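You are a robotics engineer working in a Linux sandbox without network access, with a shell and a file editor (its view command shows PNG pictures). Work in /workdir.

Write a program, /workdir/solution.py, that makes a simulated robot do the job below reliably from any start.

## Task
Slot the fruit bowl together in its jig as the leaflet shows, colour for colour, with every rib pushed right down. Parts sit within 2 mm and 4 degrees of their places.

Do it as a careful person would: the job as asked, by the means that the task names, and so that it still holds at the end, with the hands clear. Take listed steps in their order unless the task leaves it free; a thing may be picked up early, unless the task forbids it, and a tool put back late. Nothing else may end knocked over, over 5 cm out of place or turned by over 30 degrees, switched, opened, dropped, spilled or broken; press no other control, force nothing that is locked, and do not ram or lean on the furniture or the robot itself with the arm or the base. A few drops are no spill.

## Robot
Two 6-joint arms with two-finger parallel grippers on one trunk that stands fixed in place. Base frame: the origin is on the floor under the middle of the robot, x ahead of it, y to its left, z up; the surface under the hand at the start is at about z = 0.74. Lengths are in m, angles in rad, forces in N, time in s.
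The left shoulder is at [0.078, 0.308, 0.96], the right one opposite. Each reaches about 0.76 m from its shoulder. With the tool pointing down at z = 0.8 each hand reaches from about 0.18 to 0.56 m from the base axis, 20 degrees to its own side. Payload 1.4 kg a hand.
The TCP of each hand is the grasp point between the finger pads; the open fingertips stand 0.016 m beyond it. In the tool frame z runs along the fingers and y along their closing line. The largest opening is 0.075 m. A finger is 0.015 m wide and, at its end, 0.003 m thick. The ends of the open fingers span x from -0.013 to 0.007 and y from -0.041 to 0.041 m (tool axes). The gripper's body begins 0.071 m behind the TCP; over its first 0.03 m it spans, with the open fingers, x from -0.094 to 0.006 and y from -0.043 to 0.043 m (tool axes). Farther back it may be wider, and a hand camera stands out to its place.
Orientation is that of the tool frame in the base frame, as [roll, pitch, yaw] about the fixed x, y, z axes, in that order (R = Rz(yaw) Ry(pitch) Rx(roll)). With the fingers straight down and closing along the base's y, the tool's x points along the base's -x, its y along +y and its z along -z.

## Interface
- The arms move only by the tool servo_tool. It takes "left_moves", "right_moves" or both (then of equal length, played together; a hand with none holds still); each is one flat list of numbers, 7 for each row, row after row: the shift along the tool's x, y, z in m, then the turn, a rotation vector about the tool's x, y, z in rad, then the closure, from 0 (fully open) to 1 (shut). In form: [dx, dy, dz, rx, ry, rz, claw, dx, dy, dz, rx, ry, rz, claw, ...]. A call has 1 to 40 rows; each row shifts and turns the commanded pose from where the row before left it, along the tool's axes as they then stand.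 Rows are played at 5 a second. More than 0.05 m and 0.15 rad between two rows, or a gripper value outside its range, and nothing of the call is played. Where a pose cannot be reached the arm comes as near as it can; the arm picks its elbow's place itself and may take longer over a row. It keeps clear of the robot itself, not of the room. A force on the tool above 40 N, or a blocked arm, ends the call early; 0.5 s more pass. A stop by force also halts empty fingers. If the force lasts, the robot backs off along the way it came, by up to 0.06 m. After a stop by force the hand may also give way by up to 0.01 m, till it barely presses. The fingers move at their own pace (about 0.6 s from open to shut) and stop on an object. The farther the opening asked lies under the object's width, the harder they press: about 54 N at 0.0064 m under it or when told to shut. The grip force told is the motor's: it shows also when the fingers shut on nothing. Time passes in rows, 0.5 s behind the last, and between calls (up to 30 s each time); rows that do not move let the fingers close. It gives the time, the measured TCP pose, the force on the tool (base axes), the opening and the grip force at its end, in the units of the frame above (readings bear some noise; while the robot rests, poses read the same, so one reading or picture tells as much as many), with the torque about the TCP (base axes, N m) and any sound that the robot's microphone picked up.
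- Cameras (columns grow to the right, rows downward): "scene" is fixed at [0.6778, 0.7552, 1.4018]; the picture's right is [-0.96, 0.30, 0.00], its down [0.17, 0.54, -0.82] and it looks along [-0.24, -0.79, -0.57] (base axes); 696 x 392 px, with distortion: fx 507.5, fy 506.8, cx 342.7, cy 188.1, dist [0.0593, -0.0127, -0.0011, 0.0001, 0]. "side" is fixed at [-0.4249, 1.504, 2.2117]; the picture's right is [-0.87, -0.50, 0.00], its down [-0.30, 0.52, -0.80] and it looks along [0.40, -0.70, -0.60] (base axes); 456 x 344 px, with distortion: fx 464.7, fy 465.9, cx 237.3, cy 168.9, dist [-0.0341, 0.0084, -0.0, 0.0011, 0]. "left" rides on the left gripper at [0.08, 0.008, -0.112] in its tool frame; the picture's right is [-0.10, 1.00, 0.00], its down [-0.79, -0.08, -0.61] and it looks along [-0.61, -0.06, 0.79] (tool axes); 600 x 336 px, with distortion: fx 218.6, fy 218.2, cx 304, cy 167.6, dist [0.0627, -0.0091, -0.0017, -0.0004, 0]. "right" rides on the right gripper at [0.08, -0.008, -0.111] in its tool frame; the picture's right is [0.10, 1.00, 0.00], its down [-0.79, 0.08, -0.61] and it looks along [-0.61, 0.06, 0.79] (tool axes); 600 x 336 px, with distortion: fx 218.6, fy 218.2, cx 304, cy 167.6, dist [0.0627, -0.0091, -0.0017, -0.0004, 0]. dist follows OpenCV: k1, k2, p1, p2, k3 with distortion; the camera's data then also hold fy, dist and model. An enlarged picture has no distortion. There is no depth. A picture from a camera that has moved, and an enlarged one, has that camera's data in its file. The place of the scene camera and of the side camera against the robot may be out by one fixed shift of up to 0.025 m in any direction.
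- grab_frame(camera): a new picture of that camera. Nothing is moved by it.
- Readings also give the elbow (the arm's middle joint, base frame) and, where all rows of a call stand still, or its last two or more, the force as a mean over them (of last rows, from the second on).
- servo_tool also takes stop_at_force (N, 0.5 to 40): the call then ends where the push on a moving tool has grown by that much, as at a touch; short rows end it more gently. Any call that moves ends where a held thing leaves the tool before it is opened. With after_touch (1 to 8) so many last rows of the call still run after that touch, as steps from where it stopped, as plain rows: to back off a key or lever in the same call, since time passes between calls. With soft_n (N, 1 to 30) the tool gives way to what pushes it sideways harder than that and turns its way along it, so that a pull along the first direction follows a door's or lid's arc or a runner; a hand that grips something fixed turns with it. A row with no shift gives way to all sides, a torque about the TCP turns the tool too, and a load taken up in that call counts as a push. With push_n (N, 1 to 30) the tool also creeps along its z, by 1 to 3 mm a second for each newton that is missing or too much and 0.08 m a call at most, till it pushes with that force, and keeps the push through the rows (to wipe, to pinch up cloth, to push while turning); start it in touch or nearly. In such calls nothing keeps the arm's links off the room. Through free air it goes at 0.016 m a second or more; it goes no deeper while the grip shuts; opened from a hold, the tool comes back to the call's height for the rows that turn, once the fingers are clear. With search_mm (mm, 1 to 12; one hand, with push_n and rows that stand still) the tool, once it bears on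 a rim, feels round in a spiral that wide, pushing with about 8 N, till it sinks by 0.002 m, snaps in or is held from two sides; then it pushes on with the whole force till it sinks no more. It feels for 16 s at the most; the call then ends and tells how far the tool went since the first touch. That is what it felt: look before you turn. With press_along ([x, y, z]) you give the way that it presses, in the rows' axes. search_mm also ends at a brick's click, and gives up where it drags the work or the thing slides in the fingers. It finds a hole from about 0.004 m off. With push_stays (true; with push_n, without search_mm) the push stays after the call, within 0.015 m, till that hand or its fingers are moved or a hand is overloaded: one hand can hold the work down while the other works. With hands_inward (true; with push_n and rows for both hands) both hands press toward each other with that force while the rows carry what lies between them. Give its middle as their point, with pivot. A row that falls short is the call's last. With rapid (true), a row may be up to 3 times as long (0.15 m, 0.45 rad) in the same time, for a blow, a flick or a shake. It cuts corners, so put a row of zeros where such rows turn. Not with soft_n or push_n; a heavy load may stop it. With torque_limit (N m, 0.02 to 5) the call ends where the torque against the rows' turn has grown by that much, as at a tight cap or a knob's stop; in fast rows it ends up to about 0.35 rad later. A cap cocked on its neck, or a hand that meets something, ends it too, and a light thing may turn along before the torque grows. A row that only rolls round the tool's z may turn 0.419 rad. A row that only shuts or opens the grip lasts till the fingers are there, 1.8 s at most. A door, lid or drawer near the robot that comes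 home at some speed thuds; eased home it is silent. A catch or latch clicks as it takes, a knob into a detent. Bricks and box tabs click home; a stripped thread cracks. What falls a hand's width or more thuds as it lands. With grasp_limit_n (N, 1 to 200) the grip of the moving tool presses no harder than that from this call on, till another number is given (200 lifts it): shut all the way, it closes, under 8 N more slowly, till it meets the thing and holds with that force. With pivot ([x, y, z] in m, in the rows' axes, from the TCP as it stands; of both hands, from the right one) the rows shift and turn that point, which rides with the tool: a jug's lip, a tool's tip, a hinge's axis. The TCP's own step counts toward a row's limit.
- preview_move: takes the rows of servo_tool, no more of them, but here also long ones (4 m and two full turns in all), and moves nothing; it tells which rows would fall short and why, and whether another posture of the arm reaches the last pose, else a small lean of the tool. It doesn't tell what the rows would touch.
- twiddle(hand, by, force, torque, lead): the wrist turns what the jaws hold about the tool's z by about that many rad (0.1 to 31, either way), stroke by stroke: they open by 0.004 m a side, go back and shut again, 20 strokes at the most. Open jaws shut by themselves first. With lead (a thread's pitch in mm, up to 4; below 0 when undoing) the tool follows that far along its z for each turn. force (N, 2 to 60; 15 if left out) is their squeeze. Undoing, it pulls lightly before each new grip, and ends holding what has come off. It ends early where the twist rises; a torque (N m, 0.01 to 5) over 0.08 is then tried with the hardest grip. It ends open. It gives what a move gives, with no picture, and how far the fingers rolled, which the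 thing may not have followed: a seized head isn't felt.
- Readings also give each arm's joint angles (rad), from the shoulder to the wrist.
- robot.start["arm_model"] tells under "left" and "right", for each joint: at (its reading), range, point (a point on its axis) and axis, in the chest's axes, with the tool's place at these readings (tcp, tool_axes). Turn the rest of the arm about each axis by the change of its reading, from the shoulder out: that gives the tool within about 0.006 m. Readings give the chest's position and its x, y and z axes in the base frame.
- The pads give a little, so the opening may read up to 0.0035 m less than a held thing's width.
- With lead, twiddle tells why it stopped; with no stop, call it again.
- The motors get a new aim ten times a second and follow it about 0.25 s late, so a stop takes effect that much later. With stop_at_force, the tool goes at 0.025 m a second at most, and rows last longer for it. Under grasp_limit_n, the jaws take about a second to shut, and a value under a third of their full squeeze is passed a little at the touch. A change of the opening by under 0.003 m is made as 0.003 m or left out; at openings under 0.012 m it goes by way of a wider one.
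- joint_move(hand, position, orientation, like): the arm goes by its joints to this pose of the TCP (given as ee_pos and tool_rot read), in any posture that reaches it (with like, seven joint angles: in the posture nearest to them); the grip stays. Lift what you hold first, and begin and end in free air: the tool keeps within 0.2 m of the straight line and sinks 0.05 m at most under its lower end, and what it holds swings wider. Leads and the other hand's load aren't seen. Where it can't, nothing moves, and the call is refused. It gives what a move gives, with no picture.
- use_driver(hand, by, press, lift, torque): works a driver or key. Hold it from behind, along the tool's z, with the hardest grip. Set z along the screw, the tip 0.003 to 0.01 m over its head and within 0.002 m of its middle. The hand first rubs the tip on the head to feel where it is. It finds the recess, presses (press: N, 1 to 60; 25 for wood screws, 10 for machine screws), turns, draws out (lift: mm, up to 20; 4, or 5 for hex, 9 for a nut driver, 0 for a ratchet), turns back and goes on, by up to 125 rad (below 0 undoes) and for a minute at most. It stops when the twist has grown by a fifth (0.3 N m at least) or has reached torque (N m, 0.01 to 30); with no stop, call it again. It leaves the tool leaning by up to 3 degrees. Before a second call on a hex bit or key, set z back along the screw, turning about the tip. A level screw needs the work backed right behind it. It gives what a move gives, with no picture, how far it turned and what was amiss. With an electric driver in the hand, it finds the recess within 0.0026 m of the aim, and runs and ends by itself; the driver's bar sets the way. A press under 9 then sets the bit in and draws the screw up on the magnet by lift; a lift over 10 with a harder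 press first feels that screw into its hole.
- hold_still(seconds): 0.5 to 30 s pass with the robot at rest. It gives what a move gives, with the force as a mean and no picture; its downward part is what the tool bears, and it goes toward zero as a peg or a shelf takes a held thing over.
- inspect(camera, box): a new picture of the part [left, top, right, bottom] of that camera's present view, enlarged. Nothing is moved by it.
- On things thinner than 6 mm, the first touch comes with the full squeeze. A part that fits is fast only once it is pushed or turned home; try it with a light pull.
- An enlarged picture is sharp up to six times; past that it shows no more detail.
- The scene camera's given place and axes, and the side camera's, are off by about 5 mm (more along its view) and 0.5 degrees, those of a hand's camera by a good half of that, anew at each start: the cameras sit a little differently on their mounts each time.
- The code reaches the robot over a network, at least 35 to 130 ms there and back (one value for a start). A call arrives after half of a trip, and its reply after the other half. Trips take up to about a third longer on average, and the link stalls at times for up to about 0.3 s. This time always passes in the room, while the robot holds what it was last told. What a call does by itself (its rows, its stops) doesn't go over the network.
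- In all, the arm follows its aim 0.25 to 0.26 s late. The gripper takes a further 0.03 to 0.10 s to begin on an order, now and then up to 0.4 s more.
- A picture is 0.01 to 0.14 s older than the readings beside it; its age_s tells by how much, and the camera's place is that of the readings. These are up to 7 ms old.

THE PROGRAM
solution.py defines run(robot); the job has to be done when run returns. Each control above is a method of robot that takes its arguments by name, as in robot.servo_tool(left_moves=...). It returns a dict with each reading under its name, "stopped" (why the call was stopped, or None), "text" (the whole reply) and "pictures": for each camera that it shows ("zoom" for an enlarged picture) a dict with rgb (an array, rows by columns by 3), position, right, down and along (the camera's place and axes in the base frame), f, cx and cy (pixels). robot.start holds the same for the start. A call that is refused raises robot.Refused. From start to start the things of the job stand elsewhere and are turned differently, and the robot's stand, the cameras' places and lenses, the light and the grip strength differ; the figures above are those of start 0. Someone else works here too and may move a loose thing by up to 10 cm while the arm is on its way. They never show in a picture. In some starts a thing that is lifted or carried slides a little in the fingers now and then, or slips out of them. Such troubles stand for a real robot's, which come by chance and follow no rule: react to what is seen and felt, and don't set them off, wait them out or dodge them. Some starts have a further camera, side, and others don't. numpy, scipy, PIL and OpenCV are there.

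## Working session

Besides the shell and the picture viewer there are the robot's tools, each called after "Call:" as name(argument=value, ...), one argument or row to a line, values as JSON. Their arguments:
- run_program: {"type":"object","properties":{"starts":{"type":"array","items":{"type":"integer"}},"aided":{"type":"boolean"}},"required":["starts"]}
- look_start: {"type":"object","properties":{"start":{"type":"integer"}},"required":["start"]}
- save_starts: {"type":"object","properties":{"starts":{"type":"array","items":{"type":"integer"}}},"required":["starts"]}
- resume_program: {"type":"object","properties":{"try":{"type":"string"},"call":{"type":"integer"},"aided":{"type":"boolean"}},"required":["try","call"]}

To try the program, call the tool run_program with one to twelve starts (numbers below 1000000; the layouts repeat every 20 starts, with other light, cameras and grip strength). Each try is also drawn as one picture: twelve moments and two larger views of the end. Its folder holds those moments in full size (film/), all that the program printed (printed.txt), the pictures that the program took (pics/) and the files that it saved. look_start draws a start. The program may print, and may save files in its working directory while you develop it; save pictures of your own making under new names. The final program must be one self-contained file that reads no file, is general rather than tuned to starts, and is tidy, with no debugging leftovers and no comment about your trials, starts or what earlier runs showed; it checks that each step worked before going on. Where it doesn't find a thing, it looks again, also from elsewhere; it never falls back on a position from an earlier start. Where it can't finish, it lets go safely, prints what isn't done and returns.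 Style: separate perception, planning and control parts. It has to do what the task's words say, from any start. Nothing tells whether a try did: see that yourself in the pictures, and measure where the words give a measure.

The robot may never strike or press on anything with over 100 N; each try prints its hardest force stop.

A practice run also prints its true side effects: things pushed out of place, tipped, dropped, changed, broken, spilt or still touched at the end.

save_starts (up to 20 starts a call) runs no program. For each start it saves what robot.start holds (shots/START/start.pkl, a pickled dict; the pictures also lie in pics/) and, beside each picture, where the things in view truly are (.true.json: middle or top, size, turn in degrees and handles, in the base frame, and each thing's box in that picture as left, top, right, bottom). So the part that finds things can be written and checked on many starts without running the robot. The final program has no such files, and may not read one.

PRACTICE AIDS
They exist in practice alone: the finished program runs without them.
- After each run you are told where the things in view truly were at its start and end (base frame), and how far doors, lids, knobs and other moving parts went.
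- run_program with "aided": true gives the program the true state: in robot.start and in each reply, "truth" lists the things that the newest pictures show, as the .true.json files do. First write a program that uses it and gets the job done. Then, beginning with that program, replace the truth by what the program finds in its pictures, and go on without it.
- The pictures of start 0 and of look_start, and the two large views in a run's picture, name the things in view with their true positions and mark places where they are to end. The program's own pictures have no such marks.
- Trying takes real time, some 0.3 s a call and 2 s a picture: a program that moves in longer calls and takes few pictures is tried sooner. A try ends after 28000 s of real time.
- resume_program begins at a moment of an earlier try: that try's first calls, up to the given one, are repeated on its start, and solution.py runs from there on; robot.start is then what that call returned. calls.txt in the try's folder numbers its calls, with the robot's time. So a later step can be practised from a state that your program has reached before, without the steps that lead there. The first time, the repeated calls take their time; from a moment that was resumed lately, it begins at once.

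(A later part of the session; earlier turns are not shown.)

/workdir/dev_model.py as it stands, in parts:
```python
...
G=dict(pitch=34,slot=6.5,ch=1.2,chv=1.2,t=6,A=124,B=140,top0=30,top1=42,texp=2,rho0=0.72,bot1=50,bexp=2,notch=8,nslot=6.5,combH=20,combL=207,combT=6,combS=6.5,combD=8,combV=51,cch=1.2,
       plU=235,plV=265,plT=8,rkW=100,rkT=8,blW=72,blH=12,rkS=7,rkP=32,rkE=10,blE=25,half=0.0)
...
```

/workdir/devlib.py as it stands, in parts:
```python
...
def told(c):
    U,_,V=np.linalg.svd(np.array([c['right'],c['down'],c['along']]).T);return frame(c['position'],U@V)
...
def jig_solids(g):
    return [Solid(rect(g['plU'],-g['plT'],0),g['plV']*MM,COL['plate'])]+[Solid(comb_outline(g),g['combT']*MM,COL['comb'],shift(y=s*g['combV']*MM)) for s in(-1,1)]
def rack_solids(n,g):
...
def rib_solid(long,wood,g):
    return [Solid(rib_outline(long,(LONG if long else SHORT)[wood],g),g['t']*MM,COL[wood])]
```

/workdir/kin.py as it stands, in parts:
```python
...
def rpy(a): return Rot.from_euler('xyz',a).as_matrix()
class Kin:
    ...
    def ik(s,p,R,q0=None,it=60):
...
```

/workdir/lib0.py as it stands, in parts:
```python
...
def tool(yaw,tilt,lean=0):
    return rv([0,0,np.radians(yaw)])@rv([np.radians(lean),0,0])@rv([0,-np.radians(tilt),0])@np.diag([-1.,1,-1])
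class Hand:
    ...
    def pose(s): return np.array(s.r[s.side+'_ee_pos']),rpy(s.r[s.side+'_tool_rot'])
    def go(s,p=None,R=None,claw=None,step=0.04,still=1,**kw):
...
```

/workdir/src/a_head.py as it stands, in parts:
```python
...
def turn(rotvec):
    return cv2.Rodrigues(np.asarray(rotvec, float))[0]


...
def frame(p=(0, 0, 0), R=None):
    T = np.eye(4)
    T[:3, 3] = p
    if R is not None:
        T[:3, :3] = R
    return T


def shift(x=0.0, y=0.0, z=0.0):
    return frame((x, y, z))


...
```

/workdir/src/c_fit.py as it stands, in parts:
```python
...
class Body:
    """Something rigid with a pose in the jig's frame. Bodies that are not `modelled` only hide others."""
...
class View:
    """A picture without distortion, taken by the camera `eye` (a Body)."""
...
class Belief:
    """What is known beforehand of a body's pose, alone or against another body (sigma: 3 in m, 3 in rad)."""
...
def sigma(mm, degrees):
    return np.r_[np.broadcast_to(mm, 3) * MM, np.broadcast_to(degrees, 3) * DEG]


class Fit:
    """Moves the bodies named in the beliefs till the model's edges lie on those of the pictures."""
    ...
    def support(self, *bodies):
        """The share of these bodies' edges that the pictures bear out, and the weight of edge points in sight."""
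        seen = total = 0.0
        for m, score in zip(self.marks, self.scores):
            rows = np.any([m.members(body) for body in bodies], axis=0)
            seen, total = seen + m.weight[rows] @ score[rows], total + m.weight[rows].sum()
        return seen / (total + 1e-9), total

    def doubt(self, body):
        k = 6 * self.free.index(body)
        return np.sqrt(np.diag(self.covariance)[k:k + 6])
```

View /workdir/m1.png

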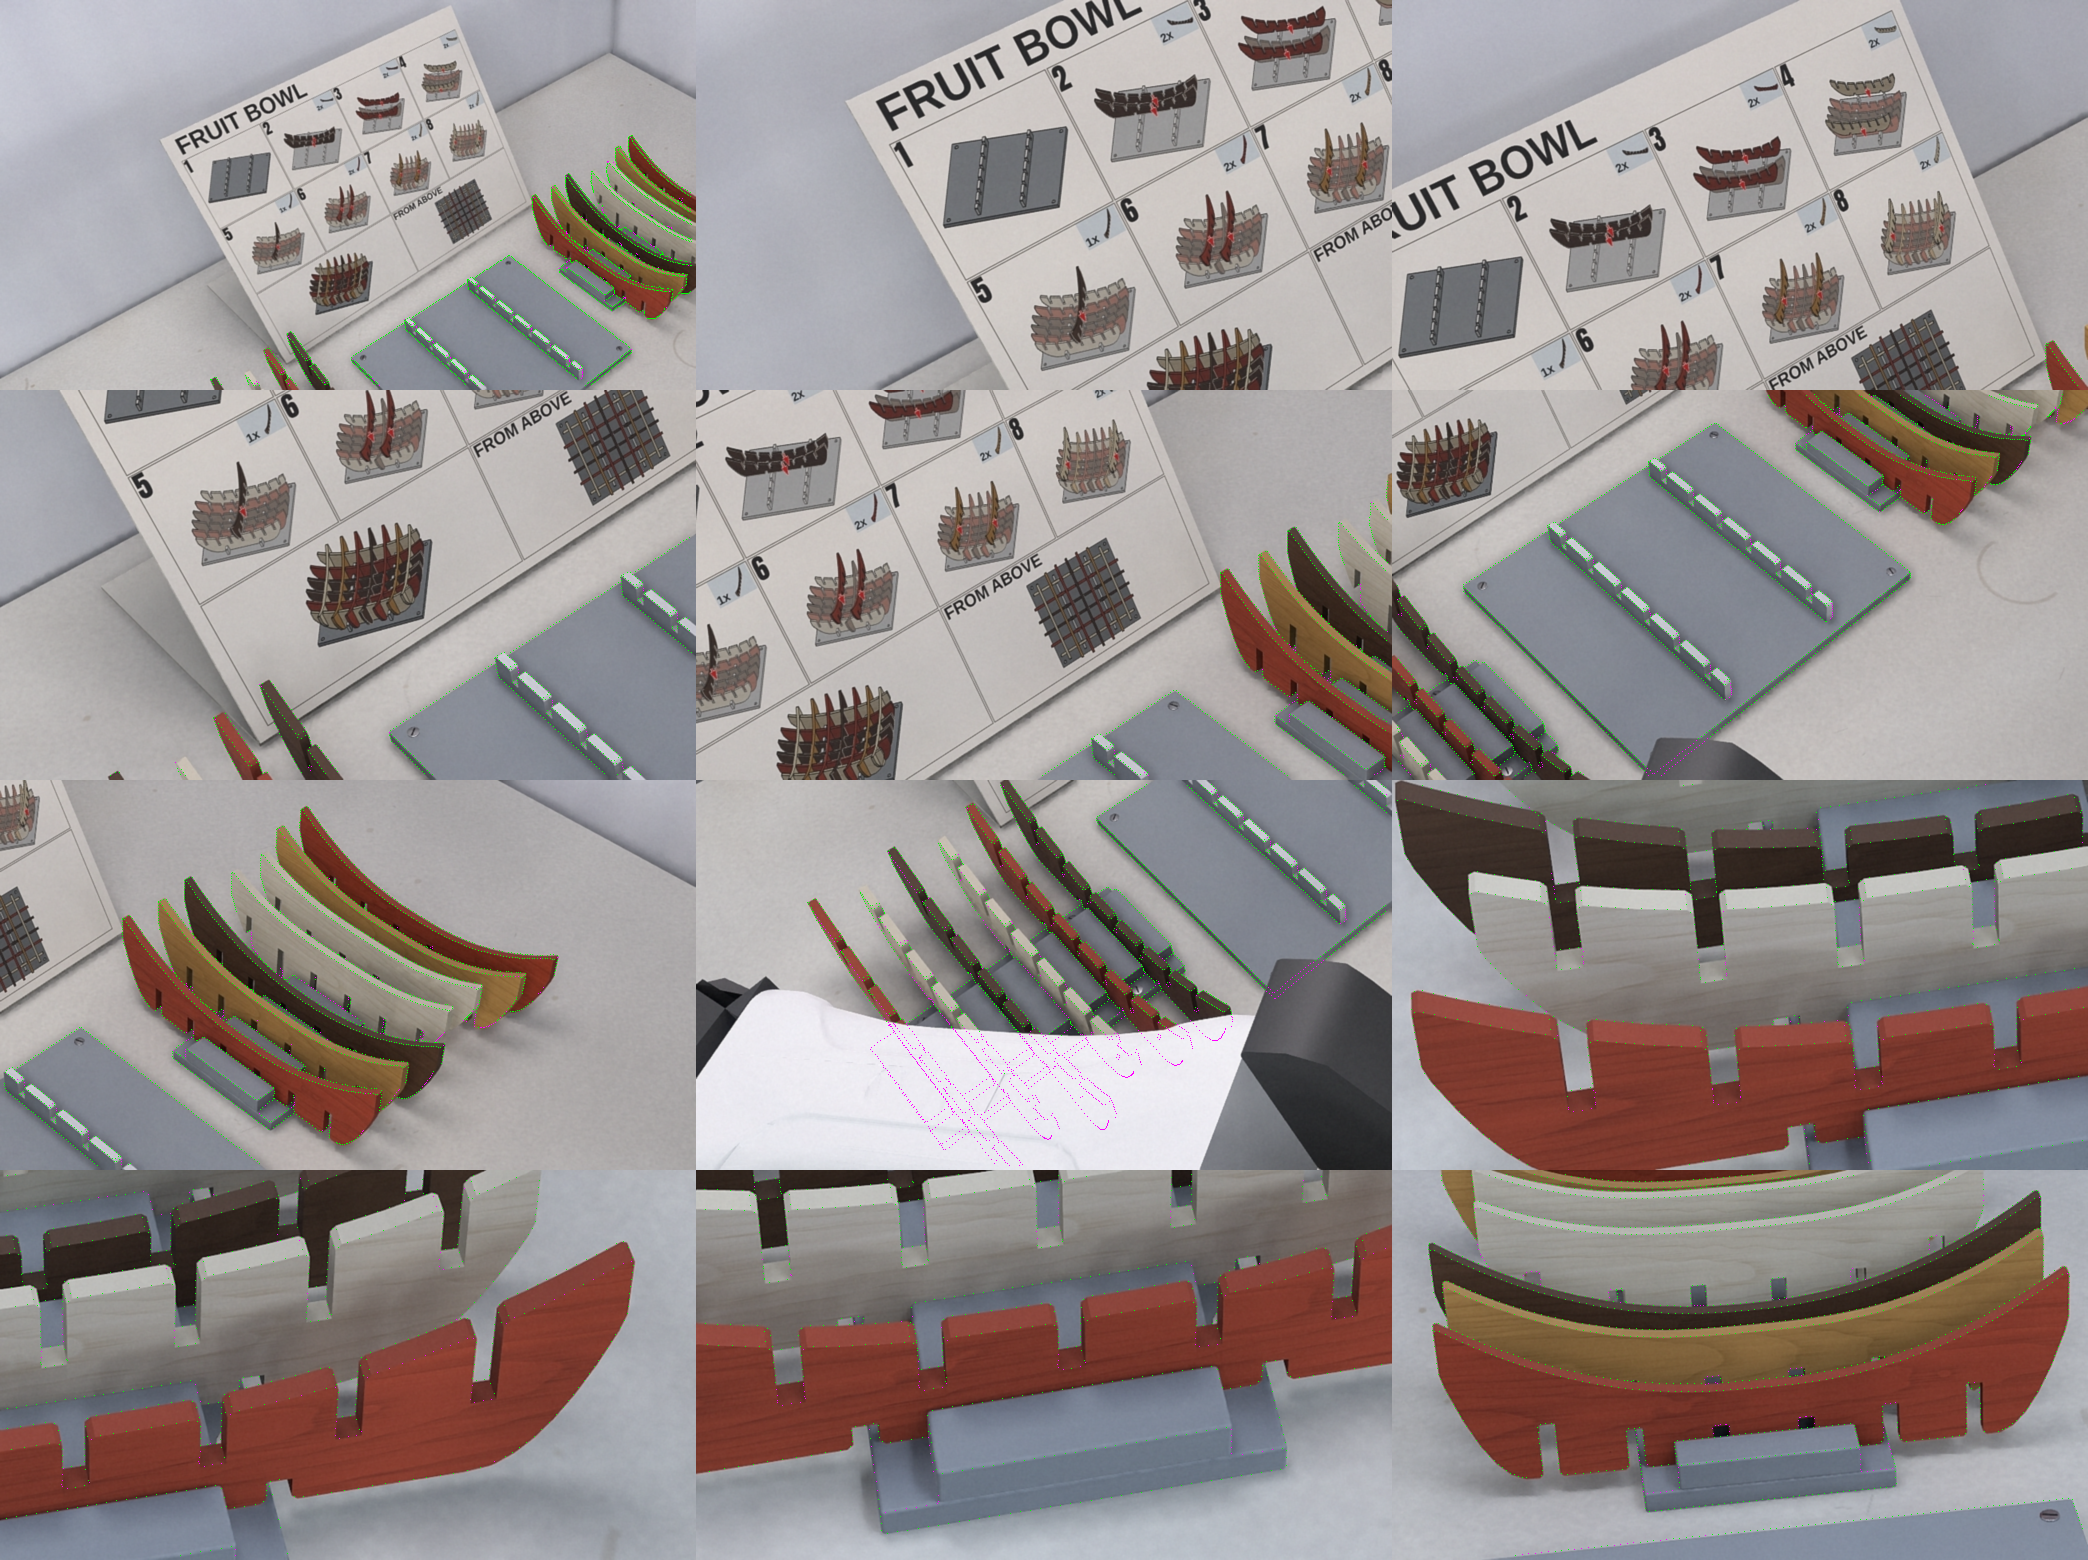

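```bash
cd /workdir; cat > mkposes.py <<'E'
import pickle,sys
from kin import *
d=pickle.load(open('shots/0/start.pkl','rb'))
K={s:Kin(d,s) for s in('left','right')}
rng=np.random.default_rng(1)
out={}
for side,sg in(('left',1),('right',-1)):
    L=[]
    while len(L)<22:
        p=np.array([rng.uniform(0.40,0.60),sg*rng.uniform(-0.05,0.36)-0.03,rng.uniform(0.875,0.93)])
        hd=rng.uniform(-110,110);ti=rng.uniform(-35,40)
        R=tool(np.radians(hd),np.radians(ti))
        q0=K[side].at.copy();q0[5]=0
        q,e=K[side].ik(p,R,q0)
        if e>1e-4 or q[2]<0.55 or (np.minimum(q-K[side].rng[:,0],K[side].rng[:,1]-q)<0.1).any():continue
        pts=p+np.array([[0.08,0,-0.112],[-0.094,0.05,-0.071],[-0.094,-0.05,-0.071]])@R.T
        if pts[:,2].min()<0.87 or pts[:,0].max()>0.66:continue
        cam=pts[0];look=R@np.array([-0.3,0,0.95]);hit=cam+look*(0.77-cam[2])/look[2]
        if not(0.42<hit[0]<0.62 and -0.4<hit[1]<0.28):continue
        L.append((p.round(3).tolist(),round(hd),round(ti)))
    L.sort(key=lambda x:x[1]);out[side]=L
print('POSES=',out)
E
python3 mkposes.py > poses.txt; cat poses.txt
cat > body.py <<'E'
def run(robot):
    log=[]
    def rec(H,pics):
        log.append(dict(side=H.side,cmd=(H.p.copy(),H.R.copy()),r={k:v for k,v in H.r.items() if k!='pictures'},pics=pics))
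    for side in('left','right'):
        H=Hand(robot,side);p0,R0=H.p.copy(),H.R.copy()
        for p,hd,ti in POSES[side]:
            H.go(p,tool(hd,ti),claw=0.9,still=2)
            rec(H,[robot.grab_frame(camera=side)['pictures'][side]])
        if side=='right':
            H.go([0.56,-0.10,0.87],tool(84,30));base=np.array([0.56,-0.10,0.87])
            rng=np.random.default_rng(0)
            for k in range(24):
                H.go(base+rng.normal(0,0.003,3),tool(84+rng.normal(0,0.7),30+rng.normal(0,0.7),rng.normal(0,0.7)),still=2)
                rec(H,[robot.inspect(camera=side,box=[150,0,450,168])['pictures']['zoom']])
        H.go(H.p+[-0.05,0,0.05]);H.go(p0,R0)
    pickle.dump((robot.start,log),open('log.pkl','wb'))
E
cat lib0.py poses.txt body.py > solution.py
```

```text
POSES= {'left': [([0.493, 0.283, 0.892], -105, 27), ([0.502, 0.129, 0.916], -77, 26), ([0.545, 0.142, 0.89], -75, 38), ([0.462, 0.082, 0.927], -66, 39), ([0.532, 0.021, 0.917], -63, 27), ([0.504, 0.116, 0.905], -63, 23), ([0.436, 0.177, 0.886], -56, 2), ([0.528, 0.27, 0.908], -53, 28), ([0.476, 0.197, 0.886], -32, 6), ([0.43, 0.118, 0.924], -17, 9), ([0.512, 0.079, 0.919], 23, 30), ([0.531, 0.097, 0.923], 29, 26), ([0.426, 0.074, 0.898], 36, -1), ([0.561, 0.243, 0.925], 37, 17), ([0.453, 0.038, 0.88], 53, 14), ([0.463, 0.156, 0.928], 60, 24), ([0.565, 0.226, 0.882], 67, 27), ([0.426, 0.079, 0.894], 82, -4), ([0.55, 0.102, 0.887], 89, -34), ([0.559, 0.195, 0.921], 97, -33), ([0.502, 0.31, 0.883], 99, -12), ([0.471, 0.307, 0.92], 105, -20)], 'right': [([0.472, -0.207, 0.926], -110, -23), ([0.512, -0.337, 0.886], -87, -5), ([0.518, -0.186, 0.877], -87, 4), ([0.427, -0.208, 0.907], -81, 19), ([0.466, -0.229, 0.915], -81, -11), ([0.474, -0.114, 0.914], -40, 17), ([0.467, -0.263, 0.887], -33, -6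), ([0.487, -0.225, 0.902], -19, 17), ([0.494, -0.337, 0.883], -17, 5), ([0.509, -0.227, 0.91], -15, 32), ([0.444, -0.226, 0.904], -12, 9), ([0.458, -0.275, 0.882], -4, -8), ([0.487, -0.337, 0.896], 1, 35), ([0.473, -0.342, 0.886], 14, 23), ([0.432, -0.062, 0.891], 24, 28), ([0.543, -0.375, 0.917], 46, 19), ([0.447, -0.277, 0.902], 63, -8), ([0.455, -0.152, 0.901], 66, 13), ([0.474, -0.028, 0.904], 66, 32), ([0.561, -0.091, 0.909], 67, 32), ([0.446, -0.296, 0.914], 80, -24), ([0.495, -0.242, 0.896], 107, -5)]}
```

Call:
run_program(
  starts=[0,22,23],
)

```text
start 0: the program ran to its end; ended at 127 s after 141 calls; force stops 0; side effects: none; picture: runs/005_start0/film.png
truly, at the start (base frame, m): long maple rib middle [0.558, 0.203, 0.785], turned -6.0 degrees; long padauk rib middle [0.568, 0.298, 0.785], turned -6.0 degrees; long walnut rib middle [0.551, 0.139, 0.785], turned -6.0 degrees; long walnut rib middle [0.561, 0.235, 0.785], turned -6.0 degrees; long padauk rib middle [0.555, 0.171, 0.785], turned -6.0 degrees; long maple rib middle [0.565, 0.267, 0.785], turned -6.0 degrees; short maple rib middle [0.499, -0.356, 0.785], turned -6.0 degrees; short oak rib middle [0.509, -0.26, 0.784], turned -6.0 degrees; short padauk rib middle [0.493, -0.42, 0.784], turned -6.0 degrees; short walnut rib middle [0.506, -0.292, 0.784], turned -6.0 degrees; short padauk rib middle [0.513, -0.229, 0.784], turned -6.0 degrees; short oak rib middle [0.496, -0.388, 0.784], turned -6.0 degrees; short maple rib middle [0.503, -0.324, 0.785], turned -6.0 degrees
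truly, at the end (base frame, m): long maple rib middle [0.558, 0.203, 0.785], turned -6.0 degrees; long padauk rib middle [0.568, 0.298, 0.785], turned -6.0 degrees; long walnut rib middle [0.551, 0.139, 0.785], turned -6.0 degrees; long walnut rib middle [0.561, 0.235, 0.785], turned -6.0 degrees; long padauk rib middle [0.555, 0.171, 0.785], turned -6.0 degrees; long maple rib middle [0.565, 0.267, 0.785], turned -6.0 degrees; short maple rib middle [0.499, -0.356, 0.785], turned -6.0 degrees; short oak rib middle [0.509, -0.26, 0.784], turned -6.0 degrees; short padauk rib middle [0.493, -0.42, 0.784], turned -6.0 degrees; short walnut rib middle [0.506, -0.292, 0.784], turned -6.0 degrees; short padauk rib middle [0.513, -0.229, 0.784], turned -6.0 degrees; short oak rib middle [0.496, -0.388, 0.784], turned -6.0 degrees; short maple rib middle [0.503, -0.324, 0.785], turned -6.0 degrees
 0.0, 0.559, 1.257, 1.098, -1.093] None
right t 110.8 cmd [ 0.5601 -0.094   0.8706] err mm [ -2.9472  -2.6072 -11.5656] deg [-0.3241  1.6903  0.0487] F [5.2, 1.9, -0.3] w 0.0066 q [0.314, 1.077, 0.0, 0.684, 1.166, 1.105, -1.089] None
right t 112.0 cmd [ 0.5562 -0.0981  0.8717] err mm [ 1.233  -0.2912  6.8565] deg [-0.0644 -1.1017 -0.2018] F [-1.6, -0.8, 1.0] w 0.0066 q [0.311, 1.077, 0.0, 0.607, 1.241, 1.1, -1.117] None
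right t 113.3 cmd [ 0.5591 -0.0953  0.8687] err mm [-0.7378 -1.2232  1.6984] deg [-0.3988 -0.1525  0.449 ] F [1.7, 0.7, 0.0] w 0.0066 q [0.311, 1.08, 0.0, 0.634, 1.208, 1.096, -1.098] None
right t 114.5 cmd [ 0.5605 -0.1018  0.866 ] err mm [-3.683   1.3566 -5.5763] deg [-0.7498  0.7756  0.6013] F [2.9, 1.3, 0.4] w 0.0066 q [0.304, 1.084, 0.0, 0.665, 1.189, 1.093, -1.098] None
right t 115.7 cmd [ 0.5595 -0.1032  0.8726] err mm [ -3.0071   1.7231 -11.5191] deg [-0.1585  0.9701  0.3842] F [1.4, 0.4, -0.6] w 0.0066 q [0.304, 1.08, 0.0, 0.667, 1.192, 1.1, -1.098] None
right t 116.9 cmd [ 0.5532 -0.0988  0.8683] err mm [-2.3496 -1.7591 -8.4551] deg [-0.486   1.1446 -0.266 ] F [5.7, 0.7, 0.8] w 0.0066 q [0.309, 1.033, 0.0, 0.763, 1.14, 1.1, -1.098] None
right t 118.1 cmd [ 0.5621 -0.1023  0.8743] err mm [-1.6825  0.8751 -1.8629] deg [-0.4313  0.1975  0.0347] F [3.4, 1.0, 1.7] w 0.0066 q [0.298, 1.114, 0.0, 0.562, 1.262, 1.082, -1.122] None
right t 119.3 cmd [ 0.5624 -0.0975  0.8702] err mm [ -2.9628  -2.8322 -11.2268] deg [-0.2336  1.3542  0.1514] F [5.3, 0.6, 0.4] w 0.0066 q [0.305, 1.08, 0.0, 0.679, 1.166, 1.1, -1.091] None
right t 120.5 cmd [ 0.5557 -0.0992  0.8683] err mm [-3.0318 -1.9754 -9.6944] deg [-0.2294  1.3323  0.1426] F [5.6, 1.8, 0.2] w 0.0066 q [0.309, 1.054, 0.0, 0.728, 1.159, 1.103, -1.093] None
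right t 121.7 cmd [ 0.5611 -0.096   0.87  ] err mm [1.824  0.5326 9.5417] deg [-0.0218 -1.6733 -0.1319] F [-5.3, -1.3, 0.3] w 0.0066 q [0.305, 1.07, 0.0, 0.623, 1.204, 1.08, -1.114] None
right t 122.9 cmd [ 0.5529 -0.0963  0.871 ] err mm [ -3.9041  -1.8861 -12.5189] deg [-0.286   1.6864  0.3249] F [4.8, 0.9, 0.0] w 0.0066 q [0.311, 1.045, 0.0, 0.747, 1.157, 1.084, -1.11] None
right t 124.1 cmd [ 0.5029 -0.0963  0.921 ] err mm [-1.3041 -0.1861 -5.5189] deg [0.1872 0.7854 0.6436] F [3.5, 0.6, 0.7] w 0.0066 q [0.342, 0.744, 0.0, 1.072, 1.101, 1.086, -1.077] None
right t 127.4 cmd [ 0.2306 -0.4965  1.0255] err mm [ 1.6  1.8 -0.5] deg [ 0.2863 -0.0583 -0.0001] F [-1.4, 0.8, -1.0] w 0.0066 q [-0.73, 0.079, 0.0, 1.566, 1.492, 1.578, -0.726] None

start 22: the program ran to its end; ended at 139 s after 141 calls; force stops 0; side effects: none; picture: runs/005_start22/film.png
truly, at the start (base frame, m): long maple rib middle [0.558, 0.203, 0.785], turned -6.0 degrees; long padauk rib middle [0.568, 0.298, 0.785], turned -6.0 degrees; long walnut rib middle [0.551, 0.139, 0.785], turned -6.0 degrees; long walnut rib middle [0.561, 0.235, 0.785], turned -6.0 degrees; long padauk rib middle [0.555, 0.171, 0.785], turned -6.0 degrees; long maple rib middle [0.565, 0.267, 0.785], turned -6.0 degrees; short maple rib middle [0.499, -0.356, 0.785], turned -6.0 degrees; short oak rib middle [0.509, -0.26, 0.784], turned -6.0 degrees; short padauk rib middle [0.493, -0.42, 0.784], turned -6.0 degrees; short walnut rib middle [0.506, -0.292, 0.784], turned -6.0 degrees; short padauk rib middle [0.513, -0.229, 0.784], turned -6.0 degrees; short oak rib middle [0.496, -0.388, 0.784], turned -6.0 degrees; short maple rib middle [0.503, -0.324, 0.785], turned -6.0 degrees
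truly, at the end (base frame, m): long maple rib middle [0.558, 0.203, 0.785], turned -6.0 degrees; long padauk rib middle [0.568, 0.298, 0.785], turned -6.0 degrees; long walnut rib middle [0.551, 0.139, 0.785], turned -6.0 degrees; long walnut rib middle [0.561, 0.235, 0.785], turned -6.0 degrees; long padauk rib middle [0.555, 0.171, 0.785], turned -6.0 degrees; long maple rib middle [0.565, 0.267, 0.785], turned -6.0 degrees; short maple rib middle [0.499, -0.356, 0.785], turned -6.0 degrees; short oak rib middle [0.509, -0.26, 0.784], turned -6.0 degrees; short padauk rib middle [0.493, -0.42, 0.784], turned -6.0 degrees; short walnut rib middle [0.506, -0.292, 0.784], turned -6.0 degrees; short padauk rib middle [0.513, -0.229, 0.784], turned -6.0 degrees; short oak rib middle [0.496, -0.388, 0.784], turned -6.0 degrees; short maple rib middle [0.503, -0.324, 0.785], turned -6.0 degrees
 0.0, 0.545, 1.26, 1.098, -1.087] None
right t 120.4 cmd [ 0.5601 -0.094   0.8706] err mm [ -2.9472  -3.0072 -14.2656] deg [-0.0856  2.1653 -0.2963] F [4.5, 1.1, -0.2] w 0.0072 q [0.311, 1.087, 0.0, 0.674, 1.171, 1.098, -1.086] None
right t 121.8 cmd [ 0.5562 -0.0981  0.8717] err mm [ 0.933  -0.2912  4.6565] deg [ 0.0372 -0.6109 -0.6076] F [-3.4, -1.2, 0.0] w 0.0072 q [0.309, 1.082, 0.0, 0.604, 1.243, 1.096, -1.11] None
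right t 123.1 cmd [ 0.5591 -0.0953  0.8687] err mm [ 0.1622 -1.7232  0.7984] deg [-0.3988 -0.1525  0.449 ] F [1.8, 0.2, 0.4] w 0.0072 q [0.309, 1.087, 0.0, 0.623, 1.211, 1.096, -1.1] None
right t 124.5 cmd [ 0.5605 -0.1018  0.866 ] err mm [-3.683   1.1566 -9.3763] deg [-0.85    0.89    0.5431] F [4.9, 2.0, -0.2] w 0.0072 q [0.305, 1.087, 0.0, 0.674, 1.18, 1.096, -1.098] None
right t 125.9 cmd [ 0.5595 -0.1032  0.8726] err mm [ -3.1071   1.9231 -10.7191] deg [-0.0645  0.8066  0.4154] F [4.3, 2.0, -0.1] w 0.0072 q [0.304, 1.075, 0.0, 0.674, 1.187, 1.1, -1.098] None
right t 127.3 cmd [ 0.5532 -0.0988  0.8683] err mm [-2.2496 -1.9591 -8.4551] deg [-0.6386  1.314  -0.2974] F [5.1, 1.7, 0.3] w 0.0072 q [0.309, 1.04, 0.0, 0.75, 1.148, 1.098, -1.098] None
right t 128.7 cmd [ 0.5621 -0.1023  0.8743] err mm [0.2175 2.3751 8.7371] deg [-0.2923 -1.3168  0.0165] F [-5.2, -1.1, -1.0] w 0.0072 q [0.3, 1.08, 0.0, 0.586, 1.243, 1.089, -1.119] None
right t 130.2 cmd [ 0.5624 -0.0975  0.8702] err mm [ -3.3628  -1.9322 -12.5268] deg [-0.235  1.354  0.266] F [4.9, 2.0, -0.1] w 0.0072 q [0.307, 1.075, 0.0, 0.691, 1.157, 1.1, -1.091] None
right t 131.5 cmd [ 0.5557 -0.0992  0.8683] err mm [-1.3318 -1.6754 -7.8944] deg [0.0549 0.8412 0.0091] F [5.2, 0.9, 0.6] w 0.0072 q [0.307, 1.051, 0.0, 0.73, 1.152, 1.103, -1.091] None
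right t 132.9 cmd [ 0.5611 -0.096   0.87  ] err mm [ 2.024  -0.4674  9.1417] deg [-0.2799 -1.3057 -0.3228] F [-5.0, -1.7, -0.5] w 0.0072 q [0.305, 1.086, 0.0, 0.593, 1.225, 1.084, -1.11] None
right t 134.2 cmd [ 0.5529 -0.0963  0.871 ] err mm [ -3.7041  -3.6861 -15.4189] deg [-0.5369  1.9684  0.0625] F [4.9, 1.7, 0.1] w 0.0072 q [0.307, 1.052, 0.0, 0.744, 1.159, 1.086, -1.108] None
right t 135.6 cmd [ 0.5029 -0.0963  0.921 ] err mm [ 0.5959 -2.0861 -4.5189] deg [0.1685 0.5882 0.2987] F [3.5, 0.5, 1.3] w 0.0072 q [0.339, 0.745, 0.0, 1.065, 1.103, 1.087, -1.077] None
right t 139.0 cmd [ 0.233  -0.5009  0.9948] err mm [ 0.2  2.6 -0.5] deg [-0.1156 -0.2861 -0.0005] F [-2.3, 1.3, -0.9] w 0.0072 q [-0.738, 0.073, 0.0, 1.691, 1.363, 1.576, -0.735] None

start 23: the program ran to its end; ended at 139 s after 141 calls; force stops 0; side effects: none; picture: runs/005_start23/film.png
truly, at the start (base frame, m): long maple rib middle [0.558, 0.203, 0.785], turned -6.0 degrees; long padauk rib middle [0.568, 0.298, 0.785], turned -6.0 degrees; long walnut rib middle [0.551, 0.139, 0.785], turned -6.0 degrees; long walnut rib middle [0.561, 0.235, 0.785], turned -6.0 degrees; long padauk rib middle [0.555, 0.171, 0.785], turned -6.0 degrees; long maple rib middle [0.565, 0.267, 0.785], turned -6.0 degrees; short maple rib middle [0.499, -0.356, 0.785], turned -6.0 degrees; short oak rib middle [0.509, -0.26, 0.784], turned -6.0 degrees; short padauk rib middle [0.493, -0.42, 0.784], turned -6.0 degrees; short walnut rib middle [0.506, -0.292, 0.784], turned -6.0 degrees; short padauk rib middle [0.513, -0.229, 0.784], turned -6.0 degrees; short oak rib middle [0.496, -0.388, 0.784], turned -6.0 degrees; short maple rib middle [0.503, -0.324, 0.785], turned -6.0 degrees
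truly, at the end (base frame, m): long maple rib middle [0.558, 0.203, 0.785], turned -6.0 degrees; long padauk rib middle [0.568, 0.298, 0.785], turned -6.0 degrees; long walnut rib middle [0.551, 0.139, 0.785], turned -6.0 degrees; long walnut rib middle [0.561, 0.235, 0.785], turned -6.0 degrees; long padauk rib middle [0.555, 0.171, 0.785], turned -6.0 degrees; long maple rib middle [0.565, 0.267, 0.785], turned -6.0 degrees; short maple rib middle [0.499, -0.356, 0.785], turned -6.0 degrees; short oak rib middle [0.509, -0.26, 0.784], turned -6.0 degrees; short padauk rib middle [0.493, -0.42, 0.784], turned -6.0 degrees; short walnut rib middle [0.506, -0.292, 0.784], turned -6.0 degrees; short padauk rib middle [0.513, -0.229, 0.784], turned -6.0 degrees; short oak rib middle [0.496, -0.388, 0.784], turned -6.0 degrees; short maple rib middle [0.503, -0.324, 0.785], turned -6.0 degrees
 1.098, -1.093] None
right t 120.3 cmd [ 0.5601 -0.094   0.8706] err mm [ -2.1472  -4.1072 -10.0656] deg [-0.1322  1.8185 -0.1505] F [5.9, 2.2, 1.1] w 0.0079 q [0.309, 1.082, 0.0, 0.668, 1.178, 1.1, -1.091] None
right t 121.7 cmd [ 0.5562 -0.0981  0.8717] err mm [ 2.033  -1.8912  4.8565] deg [-0.147  -0.7431 -0.3474] F [1.0, -0.2, -0.4] w 0.0079 q [0.305, 1.091, 0.0, 0.588, 1.253, 1.098, -1.115] None
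right t 123.1 cmd [ 0.5591 -0.0953  0.8687] err mm [-0.6378 -2.9232  0.3984] deg [-0.51    0.3634  0.1047] F [-1.8, -0.6, -0.2] w 0.0079 q [0.307, 1.094, 0.0, 0.611, 1.225, 1.096, -1.094] None
right t 124.4 cmd [ 0.5605 -0.1018  0.866 ] err mm [ -4.183    0.3566 -10.9763] deg [-0.8937  1.4021  0.3116] F [5.2, 1.7, -0.1] w 0.0079 q [0.302, 1.093, 0.0, 0.667, 1.187, 1.094, -1.094] None
right t 125.8 cmd [ 0.5595 -0.1032  0.8726] err mm [ -4.3071   0.5231 -11.7191] deg [-0.0971  1.4164  0.236 ] F [-0.4, 0.3, -1.2] w 0.0079 q [0.302, 1.08, 0.0, 0.67, 1.196, 1.094, -1.096] None
right t 127.2 cmd [ 0.5532 -0.0988  0.8683] err mm [-2.3496 -1.9591 -6.4551] deg [-0.3086  1.1741 -0.3505] F [5.2, 0.5, 0.5] w 0.0079 q [0.307, 1.035, 0.0, 0.754, 1.148, 1.094, -1.1] None
right t 128.6 cmd [ 0.5621 -0.1023  0.8743] err mm [-0.4825  1.9751  4.2371] deg [-0.2689 -0.466   0.0583] F [-4.9, -1.1, -0.4] w 0.0079 q [0.3, 1.112, 0.0, 0.543, 1.272, 1.082, -1.122] None
right t 129.9 cmd [ 0.5624 -0.0975  0.8702] err mm [ -2.0628  -2.7322 -11.2268] deg [-0.4351  1.5818  0.1473] F [5.8, 0.9, -0.3] w 0.0079 q [0.305, 1.096, 0.0, 0.648, 1.187, 1.101, -1.091] None
right t 131.3 cmd [ 0.5557 -0.0992  0.8683] err mm [-1.3318 -2.1754 -8.5944] deg [-0.1332  1.1685 -0.0544] F [5.2, 1.2, 0.1] w 0.0079 q [0.307, 1.059, 0.0, 0.714, 1.164, 1.105, -1.091] None
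right t 132.7 cmd [ 0.5611 -0.096   0.87  ] err mm [ 2.624  -0.4674  7.4417] deg [ 0.1302 -1.2437 -0.1536] F [-5.1, -1.4, -0.6] w 0.0079 q [0.302, 1.087, 0.0, 0.595, 1.22, 1.077, -1.114] None
right t 134.1 cmd [ 0.5529 -0.0963  0.871 ] err mm [ -2.6041  -2.5861 -13.2189] deg [-0.1722  1.6731  0.3265] F [6.2, 2.1, 0.2] w 0.0079 q [0.307, 1.052, 0.0, 0.737, 1.161, 1.08, -1.112] None
right t 135.4 cmd [ 0.5029 -0.0963  0.921 ] err mm [ 0.0959 -1.5861 -6.3189] deg [0.2721 1.0246 0.4449] F [4.4, 0.2, 0.1] w 0.0079 q [0.339, 0.754, 0.0, 1.056, 1.11, 1.084, -1.079] None
right t 138.9 cmd [ 0.2317 -0.5003  0.9633] err mm [ 0.9 -1.3 -0.1] deg [-0.0599 -0.63   -0.2867] F [-1.1, 1.9, -0.8] w 0.0079 q [-0.747, 0.079, 0.0, 1.81, 1.237, 1.576, -0.742] None
```

```bash
ls /workdir/runs /workdir/runs/*start22
```

```text
/workdir/runs:
002_start5
003_start0
004_start0
005_start0
005_start22
005_start23

/workdir/runs/005_start22:
calls.txt
film
film.png
log.pkl
pics
printed.txt
solution.py
```

```bash
cd /workdir; cat > an1.py <<'E'
import pickle,sys
from kin import *
np.set_printoptions(precision=0,suppress=True,linewidth=200)
st,log=pickle.load(open(f'runs/005_start{sys.argv[1]}/log.pkl','rb'))
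K={s:Kin(st,s) for s in('left','right')}
prev=None
for e in log[14:22]+log[36:]:
    s=e['side'];k=K[s];q=np.array(e['r'][s+'_joint angles'])[k.keep]
    qc,err=k.ik(*e['cmd'],q)
    q2,_=k.ik(np.array(e['r'][s+'_ee_pos']),rpy(e['r'][s+'_tool_rot']),q)
    f=lambda v:' '.join('%5.0f'%(x*1000) for x in v)
    if prev is not None: print(s[0],'dcmd',f(qc-prev[0]),'| dq',f(q-prev[1]),'| cmd-q',f(qc-q),'| q2-q',f(q2-q))
    prev=(qc,q)
E
python3 an1.py 0
```

```text
l dcmd  -176  -260   259   -35   172   -63 | dq  -169  -232   257   -33   169   -52 | cmd-q    -5   -16    10    -6     6    -6 | q2-q    -1    -1     2    -2    -2     0
l dcmd  -191   422  -549    84    47   -80 | dq  -192   394  -539    82    44   -77 | cmd-q    -4    12     0    -4     8    -9 | q2-q    -0     0    -2    -0    -1    -1
l dcmd   203  -454   763  -234  -530   487 | dq   195  -426   752  -234  -517   473 | cmd-q     3   -16    11    -4    -4     5 | q2-q     0     0     1    -1    -1    -0
l dcmd  -280   427  -514    25  -521  -134 | dq  -274   400  -501    21  -520  -122 | cmd-q    -2    11    -2     0    -6    -7 | q2-q     1     1     0    -2     0    -0
l dcmd  -183   -81     5   106    14   -53 | dq  -185   -52    14    96     3   -54 | cmd-q    -0   -18   -11    11     6    -6 | q2-q     2    -1     2    -1     1     1
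l dcmd  -154  -200   352   -93   365  -135 | dq  -151  -204   337   -77   362  -133 | cmd-q    -4   -14     4    -5     9    -8 | q2-q    -1    -1     1    -1    -2     0
l dcmd   -59  -185   199   -24  -140    47 | dq   -60  -187   200   -28  -128    35 | cmd-q    -3   -11     3    -1    -3     4 | q2-q    -0    -1     1    -2     1    -1
r dcmd   841  -102   198  -578   426 -1429 | dq   840  -128   217  -586   417 -1433 | cmd-q    -2    15   -16     7     6     7 | q2-q     0     0     2    -3     2     1
r dcmd  -759   419  -829   703  -350 -1098 | dq  -756   419  -834   699  -335 -1086 | cmd-q    -4    15   -11    10   -10    -4 | q2-q    -1     2    -1     0    -1    -1
r dcmd   370  -181   418    40   383    52 | dq   368  -150   399    44   369    39 | cmd-q    -2   -16     8     6     4     9 | q2-q    -1     1     1    -0    -0     1
r dcmd   173   -83    87  -253  -269   128 | dq   168   -78    82  -236  -259   129 | cmd-q     2   -22    14   -10    -6     8 | q2-q     1    -0     1    -0     1    -2
r dcmd   153    34    -7  -332  -159   216 | dq   155     1     6  -340  -153   216 | cmd-q     0    11     0    -2   -11     9 | q2-q    -0    -0     0     1    -1    -1
r dcmd  -195   296  -538   316   -89  -207 | dq  -192   285  -515   299   -88  -188 | cmd-q    -3    22   -23    15   -13   -10 | q2-q     1     1    -4     0     1     1
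r dcmd   -59  -231   487   325   784  -333 | dq   -57  -192   457   347   765  -335 | cmd-q    -5   -17     7    -7     7    -8 | q2-q    -2     1    -1    -0    -1    -1
r dcmd    -0    -9   -30  -151  -290  -507 | dq    -2   -26   -21  -150  -276  -510 | cmd-q    -3     0    -2    -8    -7    -5 | q2-q    -0     0     1    -3     0    -1
r dcmd    38   421  -674    38  -560   492 | dq    31   394  -637     9  -560   480 | cmd-q     4    27   -39    20    -7     7 | q2-q    -0     3    -6     2     0    -1
r dcmd     5    18   -18   -14     7    23 | dq     7    21   -30    -4     0    23 | cmd-q     2    24   -27    11     0     8 | q2-q    -1     1    -1     1    -1    -0
r dcmd     0  -104   205  -102    -1    -7 | dq     2   -42   157   -68     2    -2 | cmd-q     0   -37    21   -24    -2     2 | q2-q    -1     1    -0     1    -1    -1
r dcmd     1   116  -237   141    -7   -27 | dq     0    47  -188   101    -2   -19 | cmd-q     1    32   -28    16    -8    -6 | q2-q    -0     0    -1    -0    -0     0
r dcmd    -6   -25    57   -46     3    25 | dq    -4     4    47   -36     0    14 | cmd-q    -1     3   -18     7    -4     5 | q2-q     1     2    -4     3    -1    -1
r dcmd    -2   -44    78   -27   -12   -19 | dq     0   -30    77   -25    -9   -13 | cmd-q    -3   -11   -18     5    -8    -1 | q2-q    -0     1     0    -0     1     0
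r dcmd     3    74  -158   110     9   -12 | dq     2    40  -162   103     0    -5 | cmd-q    -1    23   -14    12     1    -8 | q2-q    -0    -1     4    -3     1     2
r dcmd    -8    33   -50    -1   -29    24 | dq    -3    47   -65    14   -19     9 | cmd-q    -7     8     1    -3    -9     6 | q2-q    -1    -4     8    -6    -0    -0
r dcmd    10   -12    21   -24    27    17 | dq     3     6    35   -26    12    16 | cmd-q     0   -10   -13    -1     6     7 | q2-q    -1    -2     5    -4    -1     0
r dcmd     6  -104   199   -92    15   -24 | dq     2  -103   183   -89    12   -13 | cmd-q     4   -11     2    -4     9    -4 | q2-q     1     2    -3     1     1     0
r dcmd   -16    -1   -10     7   -19     3 | dq    -5    -4     9    -5    -3    -1 | cmd-q    -7    -9   -17     8    -6     1 | q2-q    -1     3    -5     2    -0    -0
r dcmd    10    86  -153    63     6    35 | dq     5    60  -157    61     0    24 | cmd-q    -1    17   -12    10    -1    11 | q2-q    -1    -0     0     0     1     0
r dcmd    -8    -1   -16    33     2   -22 | dq    -5     0     2    28     0    -9 | cmd-q    -4    17   -30    14     1    -2 | q2-q     1     2    -6     3     2     0
r dcmd    18   -70   157  -115     9     9 | dq    10   -30   125   -91     7     4 | cmd-q     4   -23     2   -10     4     3 | q2-q    -1     4    -7     4    -1    -2
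r dcmd    -9    50  -104   103   -16   -33 | dq    -3     0   -77    75    -5   -28 | cmd-q    -2    27   -26    18    -8    -3 | q2-q    -1    -2     3    -2    -0     1
r dcmd     2   -18    52   -60    -2    31 | dq     0     3    27   -33    -4    19 | cmd-q    -1     5    -1    -9    -6    10 | q2-q    -0     2    -3     1    -1    -0
r dcmd   -13   -14    38   -24    -4    -5 | dq    -7     4    31   -19    -3     0 | cmd-q    -7   -13     6   -13    -7     5 | q2-q     0    -1     3    -2     1    -1
r dcmd     3    -1   -27    31    15    -3 | dq     0    -4     2     3     7     0 | cmd-q    -4   -10   -23    15     1     2 | q2-q    -0     1     0    -1    -1    -0
r dcmd    10   -50   115   -69    -7    -7 | dq     5   -47    96   -52     0     0 | cmd-q     0   -13    -4    -3    -5    -5 | q2-q    -1     1    -1    -0    -2    -1
r dcmd   -16    99  -214   132   -20   -23 | dq   -11    81  -201   122   -18   -24 | cmd-q    -5     5   -17     7    -7    -3 | q2-q    -0     1    -3     2     0    -1
r dcmd    16   -55   124  -104    29    41 | dq     7   -34   117   -96    18    31 | cmd-q     4   -16   -10    -1     5     7 | q2-q    -1    -1     3    -2    -0    -0
r dcmd     2   -24    50    -8     4    -4 | dq     4   -26    49    -7     3    -2 | cmd-q     2   -14   -10    -2     6     5 | q2-q    -1     2    -5     2     1    -1
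r dcmd    -8    73  -142    80   -38   -29 | dq    -4    16  -105    45   -23   -21 | cmd-q    -2    43   -46    33   -10    -3 | q2-q     1     2    -3     1     0     0
r dcmd     9   -88   163   -86    19    15 | dq     6   -25   124   -47     4     4 | cmd-q     1   -20    -7    -5     5     8 | q2-q    -1     3    -4     2    -1    -1
```

```bash
cd /workdir; cat > an2.py <<'E'
from devlib import *
import pickle,sys
G.update(json.load(open('G.json')))
JB=frame([0.532,-0.045,0.749],turn(Z*-6*DEG))
LW='walnut padauk maple walnut maple padauk'.split();SW='padauk oak maple maple walnut oak padauk'.split()
def build(g):
    jig=Body(jig_solids(g))
    RL=Body(rack_solids(6,g),shift(g['xL']*MM,g['yL']*MM,g['zR']*MM));RS=Body(rack_solids(7,g),shift(g['xS']*MM,g['yS']*MM,g['zR']*MM))
    ribs=[Body(rib_solid(True,w,g),RL.pose@shift(y=(k-2.5)*g['rkP']*MM)) for k,w in enumerate(LW)]
    ribs+=[Body(rib_solid(False,w,g),RS.pose@shift(y=(k-3)*g['rkP']*MM)) for k,w in enumerate(SW)]
    return [jig,RL,RS]+ribs
bodies=build(G)
for run in sys.argv[1:]:
    st,log=pickle.load(open(f'runs/{run}/log.pkl','rb'))
    out=[];corr={}
    for e in log:
        s=e['side'];c=e['pics'][0];T0=inv(JB)@told(c)
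        best=None
        for C in ([corr[s]] if s in corr else [])+[np.eye(4)]:
            eye=Body(pose=T0@C);v=View(c,eye)
            F=Fit([v],bodies,[Belief(eye,sigma(15,3))],(30,20,14,8,4,3))
            sup=F.support(*bodies)
            if best is None or sup[0]>best[0][0]:best=(sup,eye.pose,F.doubt(eye))
            if sup[0]>0.6:break
        sup,P,d=best
        tool=frame(e['r'][s+'_ee_pos'],Rotation.from_euler('xyz',e['r'][s+'_tool_rot']).as_matrix())
        mount=inv(tool)@told(c)
        if sup[0]>0.5: corr[s]=inv(T0)@P
        print(s[0],'%.2f %4.0f'%sup,np.round(gap(tool,JB@P@inv(mount))/sigma(1,1),1),np.round(d/sigma(1,1),2).max())
        out.append(dict(side=s,sup=sup,cam=P,tool=tool,mount=mount,r=e['r'],d=d,zoom='dist' not in c))
    pickle.dump((st,out),open(f'runs/{run}/cal.pkl','wb'))
E
python3 an2.py 005_start0 | awk 'NR%2==0'; python3 an2.py 005_start22 005_start23 | awk 'NR%8==0'
```

```text
l 0.80 1538 [ 2.2 -3.2 -2.5 -0.2 -1.  -1.8] 0.61
l 0.83 1094 [ 1.9 -2.4 -2.6  0.1 -0.7 -1.7] 0.97
l 0.81 1684 [ 1.4 -3.8 -1.4  0.3 -0.8 -1.7] 0.57
l 0.78 2284 [ 0.6 -3.5 -3.4  0.1 -1.1 -1.7] 0.34
l 0.80 3000 [ 1.4 -1.6 -1.4  1.  -0.2 -2. ] 0.4
l 0.77 1651 [ 2.4 -2.4 -1.9  0.8  0.7 -1.7] 0.61
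l 0.82 1190 [ 1.4 -2.6 -2.6  1.1  0.7 -1.9] 1.01
l 0.75 1649 [ 2.2 -2.3 -2.2  0.2  1.4 -1.9] 0.73
l 0.58 1980 [-1.1 -3.  -2.2  0.2  1.  -2. ] 0.76
l 0.65 2453 [ 0.2 -2.8 -4.2  0.3  1.3 -1.6] 0.73
l 0.73 1381 [ 1.  -3.3 -4.   0.3  1.3 -1.6] 1.1
r 0.68 1903 [-2.   7.   2.1  0.9  2.5  3.9] 0.69
r 0.76 1637 [-5.9  4.   6.   1.8  1.8  3.4] 0.85
r 0.75 1842 [-4.8 -0.4  6.8  1.   2.5  3.4] 0.58
r 0.76 2226 [-1.4  0.3  6.1 -0.7  2.8  3.7] 0.4
r 0.84 1547 [ 0.8  0.5  8.1 -1.   2.7  3.2] 0.59
r 0.68 3229 [-3.   2.5  2.1 -1.8  1.9  3.9] 0.31
r 0.81 2716 [ 0.   4.9  5.  -2.5  1.3  4. ] 0.26
r 0.81 2414 [ 0.7  5.   4.4 -2.8 -0.3  4.4] 0.36
r 0.60 1720 [ 6.1  2.8  4.1 -2.6  0.7  4.2] 0.77
r 0.79 1265 [ 6.2  3.7  2.8 -2.5  0.7  4.4] 0.89
r 0.60 2848 [ 2.   7.   6.9 -2.2 -1.6  3.5] 0.63
r 0.84 1212 [ 8.   5.1  1.2 -2.4 -0.1  4.8] 0.27
r 0.83 1268 [ 7.5  5.2  1.1 -2.3 -0.1  4.8] 0.28
r 0.87 1109 [ 6.3  6.3  2.7 -2.6 -0.1  4.7] 0.27
r 0.81 1294 [ 6.   7.4  2.6 -2.5 -0.1  4.6] 0.26
r 0.85 1157 [ 7.8  5.2  1.8 -2.4 -0.1  4.9] 0.27
r 0.83 1277 [ 7.5  5.2  1.1 -2.4 -0.   4.7] 0.27
r 0.86 1106 [ 8.3  5.1  2.3 -2.5 -0.1  4.8] 0.26
r 0.84 1207 [ 6.9  5.6  1.8 -2.5 -0.   4.7] 0.27
r 0.87 1122 [ 5.8  6.3  3.1 -2.6 -0.1  4.6] 0.27
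r 0.83 1241 [ 5.8  6.8  3.  -2.5 -0.1  4.7] 0.27
r 0.87 1077 [ 8.1  4.9  1.9 -2.5 -0.1  4.8] 0.27
r 0.87 1120 [ 8.   5.2  1.7 -2.4 -0.1  4.9] 0.25
l 0.74 2443 [2.8 3.3 1.1 0.5 2.5 0.9] 0.33
l 0.73 1590 [ 1.6  4.9 -2.1 -1.7 -1.1  2.6] 0.75
r 0.71 1855 [ 0.4 -1.5 -3.   0.4  0.9 -0.7] 0.7
r 0.87 1458 [ 0.2 -4.2 -0.7 -0.1  0.9 -0.9] 0.66
r 0.57 1620 [ 1.7 -4.1 -1.3 -0.7  0.3 -0.4] 0.99
r 0.82 1210 [ 3.2 -3.1 -2.6 -0.6  0.1 -0.1] 0.28
r 0.78 1324 [ 2.3 -2.5 -1.9 -0.6  0.2 -0.4] 0.27
r 0.78 1371 [ 0.8 -2.  -1.2 -0.7  0.1 -0.4] 0.28
l 0.79 1170 [ 5.4  0.5 -4.5  1.   0.6 -3.5] 0.92
l 0.72 1660 [ 0.9  2.8 -2.7 -0.3  0.9 -2.2] 0.62
l 0.64 2377 [-1.4 -1.8 -4.9 -0.6  0.5 -3.6] 0.78
r 0.81 1845 [-6.3 -4.1  7.   1.6  0.2 -0. ] 0.54
r 0.82 2718 [-2.   0.6  4.8 -0.4  1.4  0.4] 0.24
r 0.65 2851 [-1.3 -0.2  4.7 -1.6  0.4  0.1] 0.52
r 0.83 1212 [ 2.3  0.9  5.1 -1.2  1.4  0.8] 0.26
r 0.87 1113 [ 3.7 -1.2  4.5 -1.2  1.5  1. ] 0.26
r 0.89 1032 [ 4.6 -1.5  4.6 -1.2  1.5  1.2] 0.26
```

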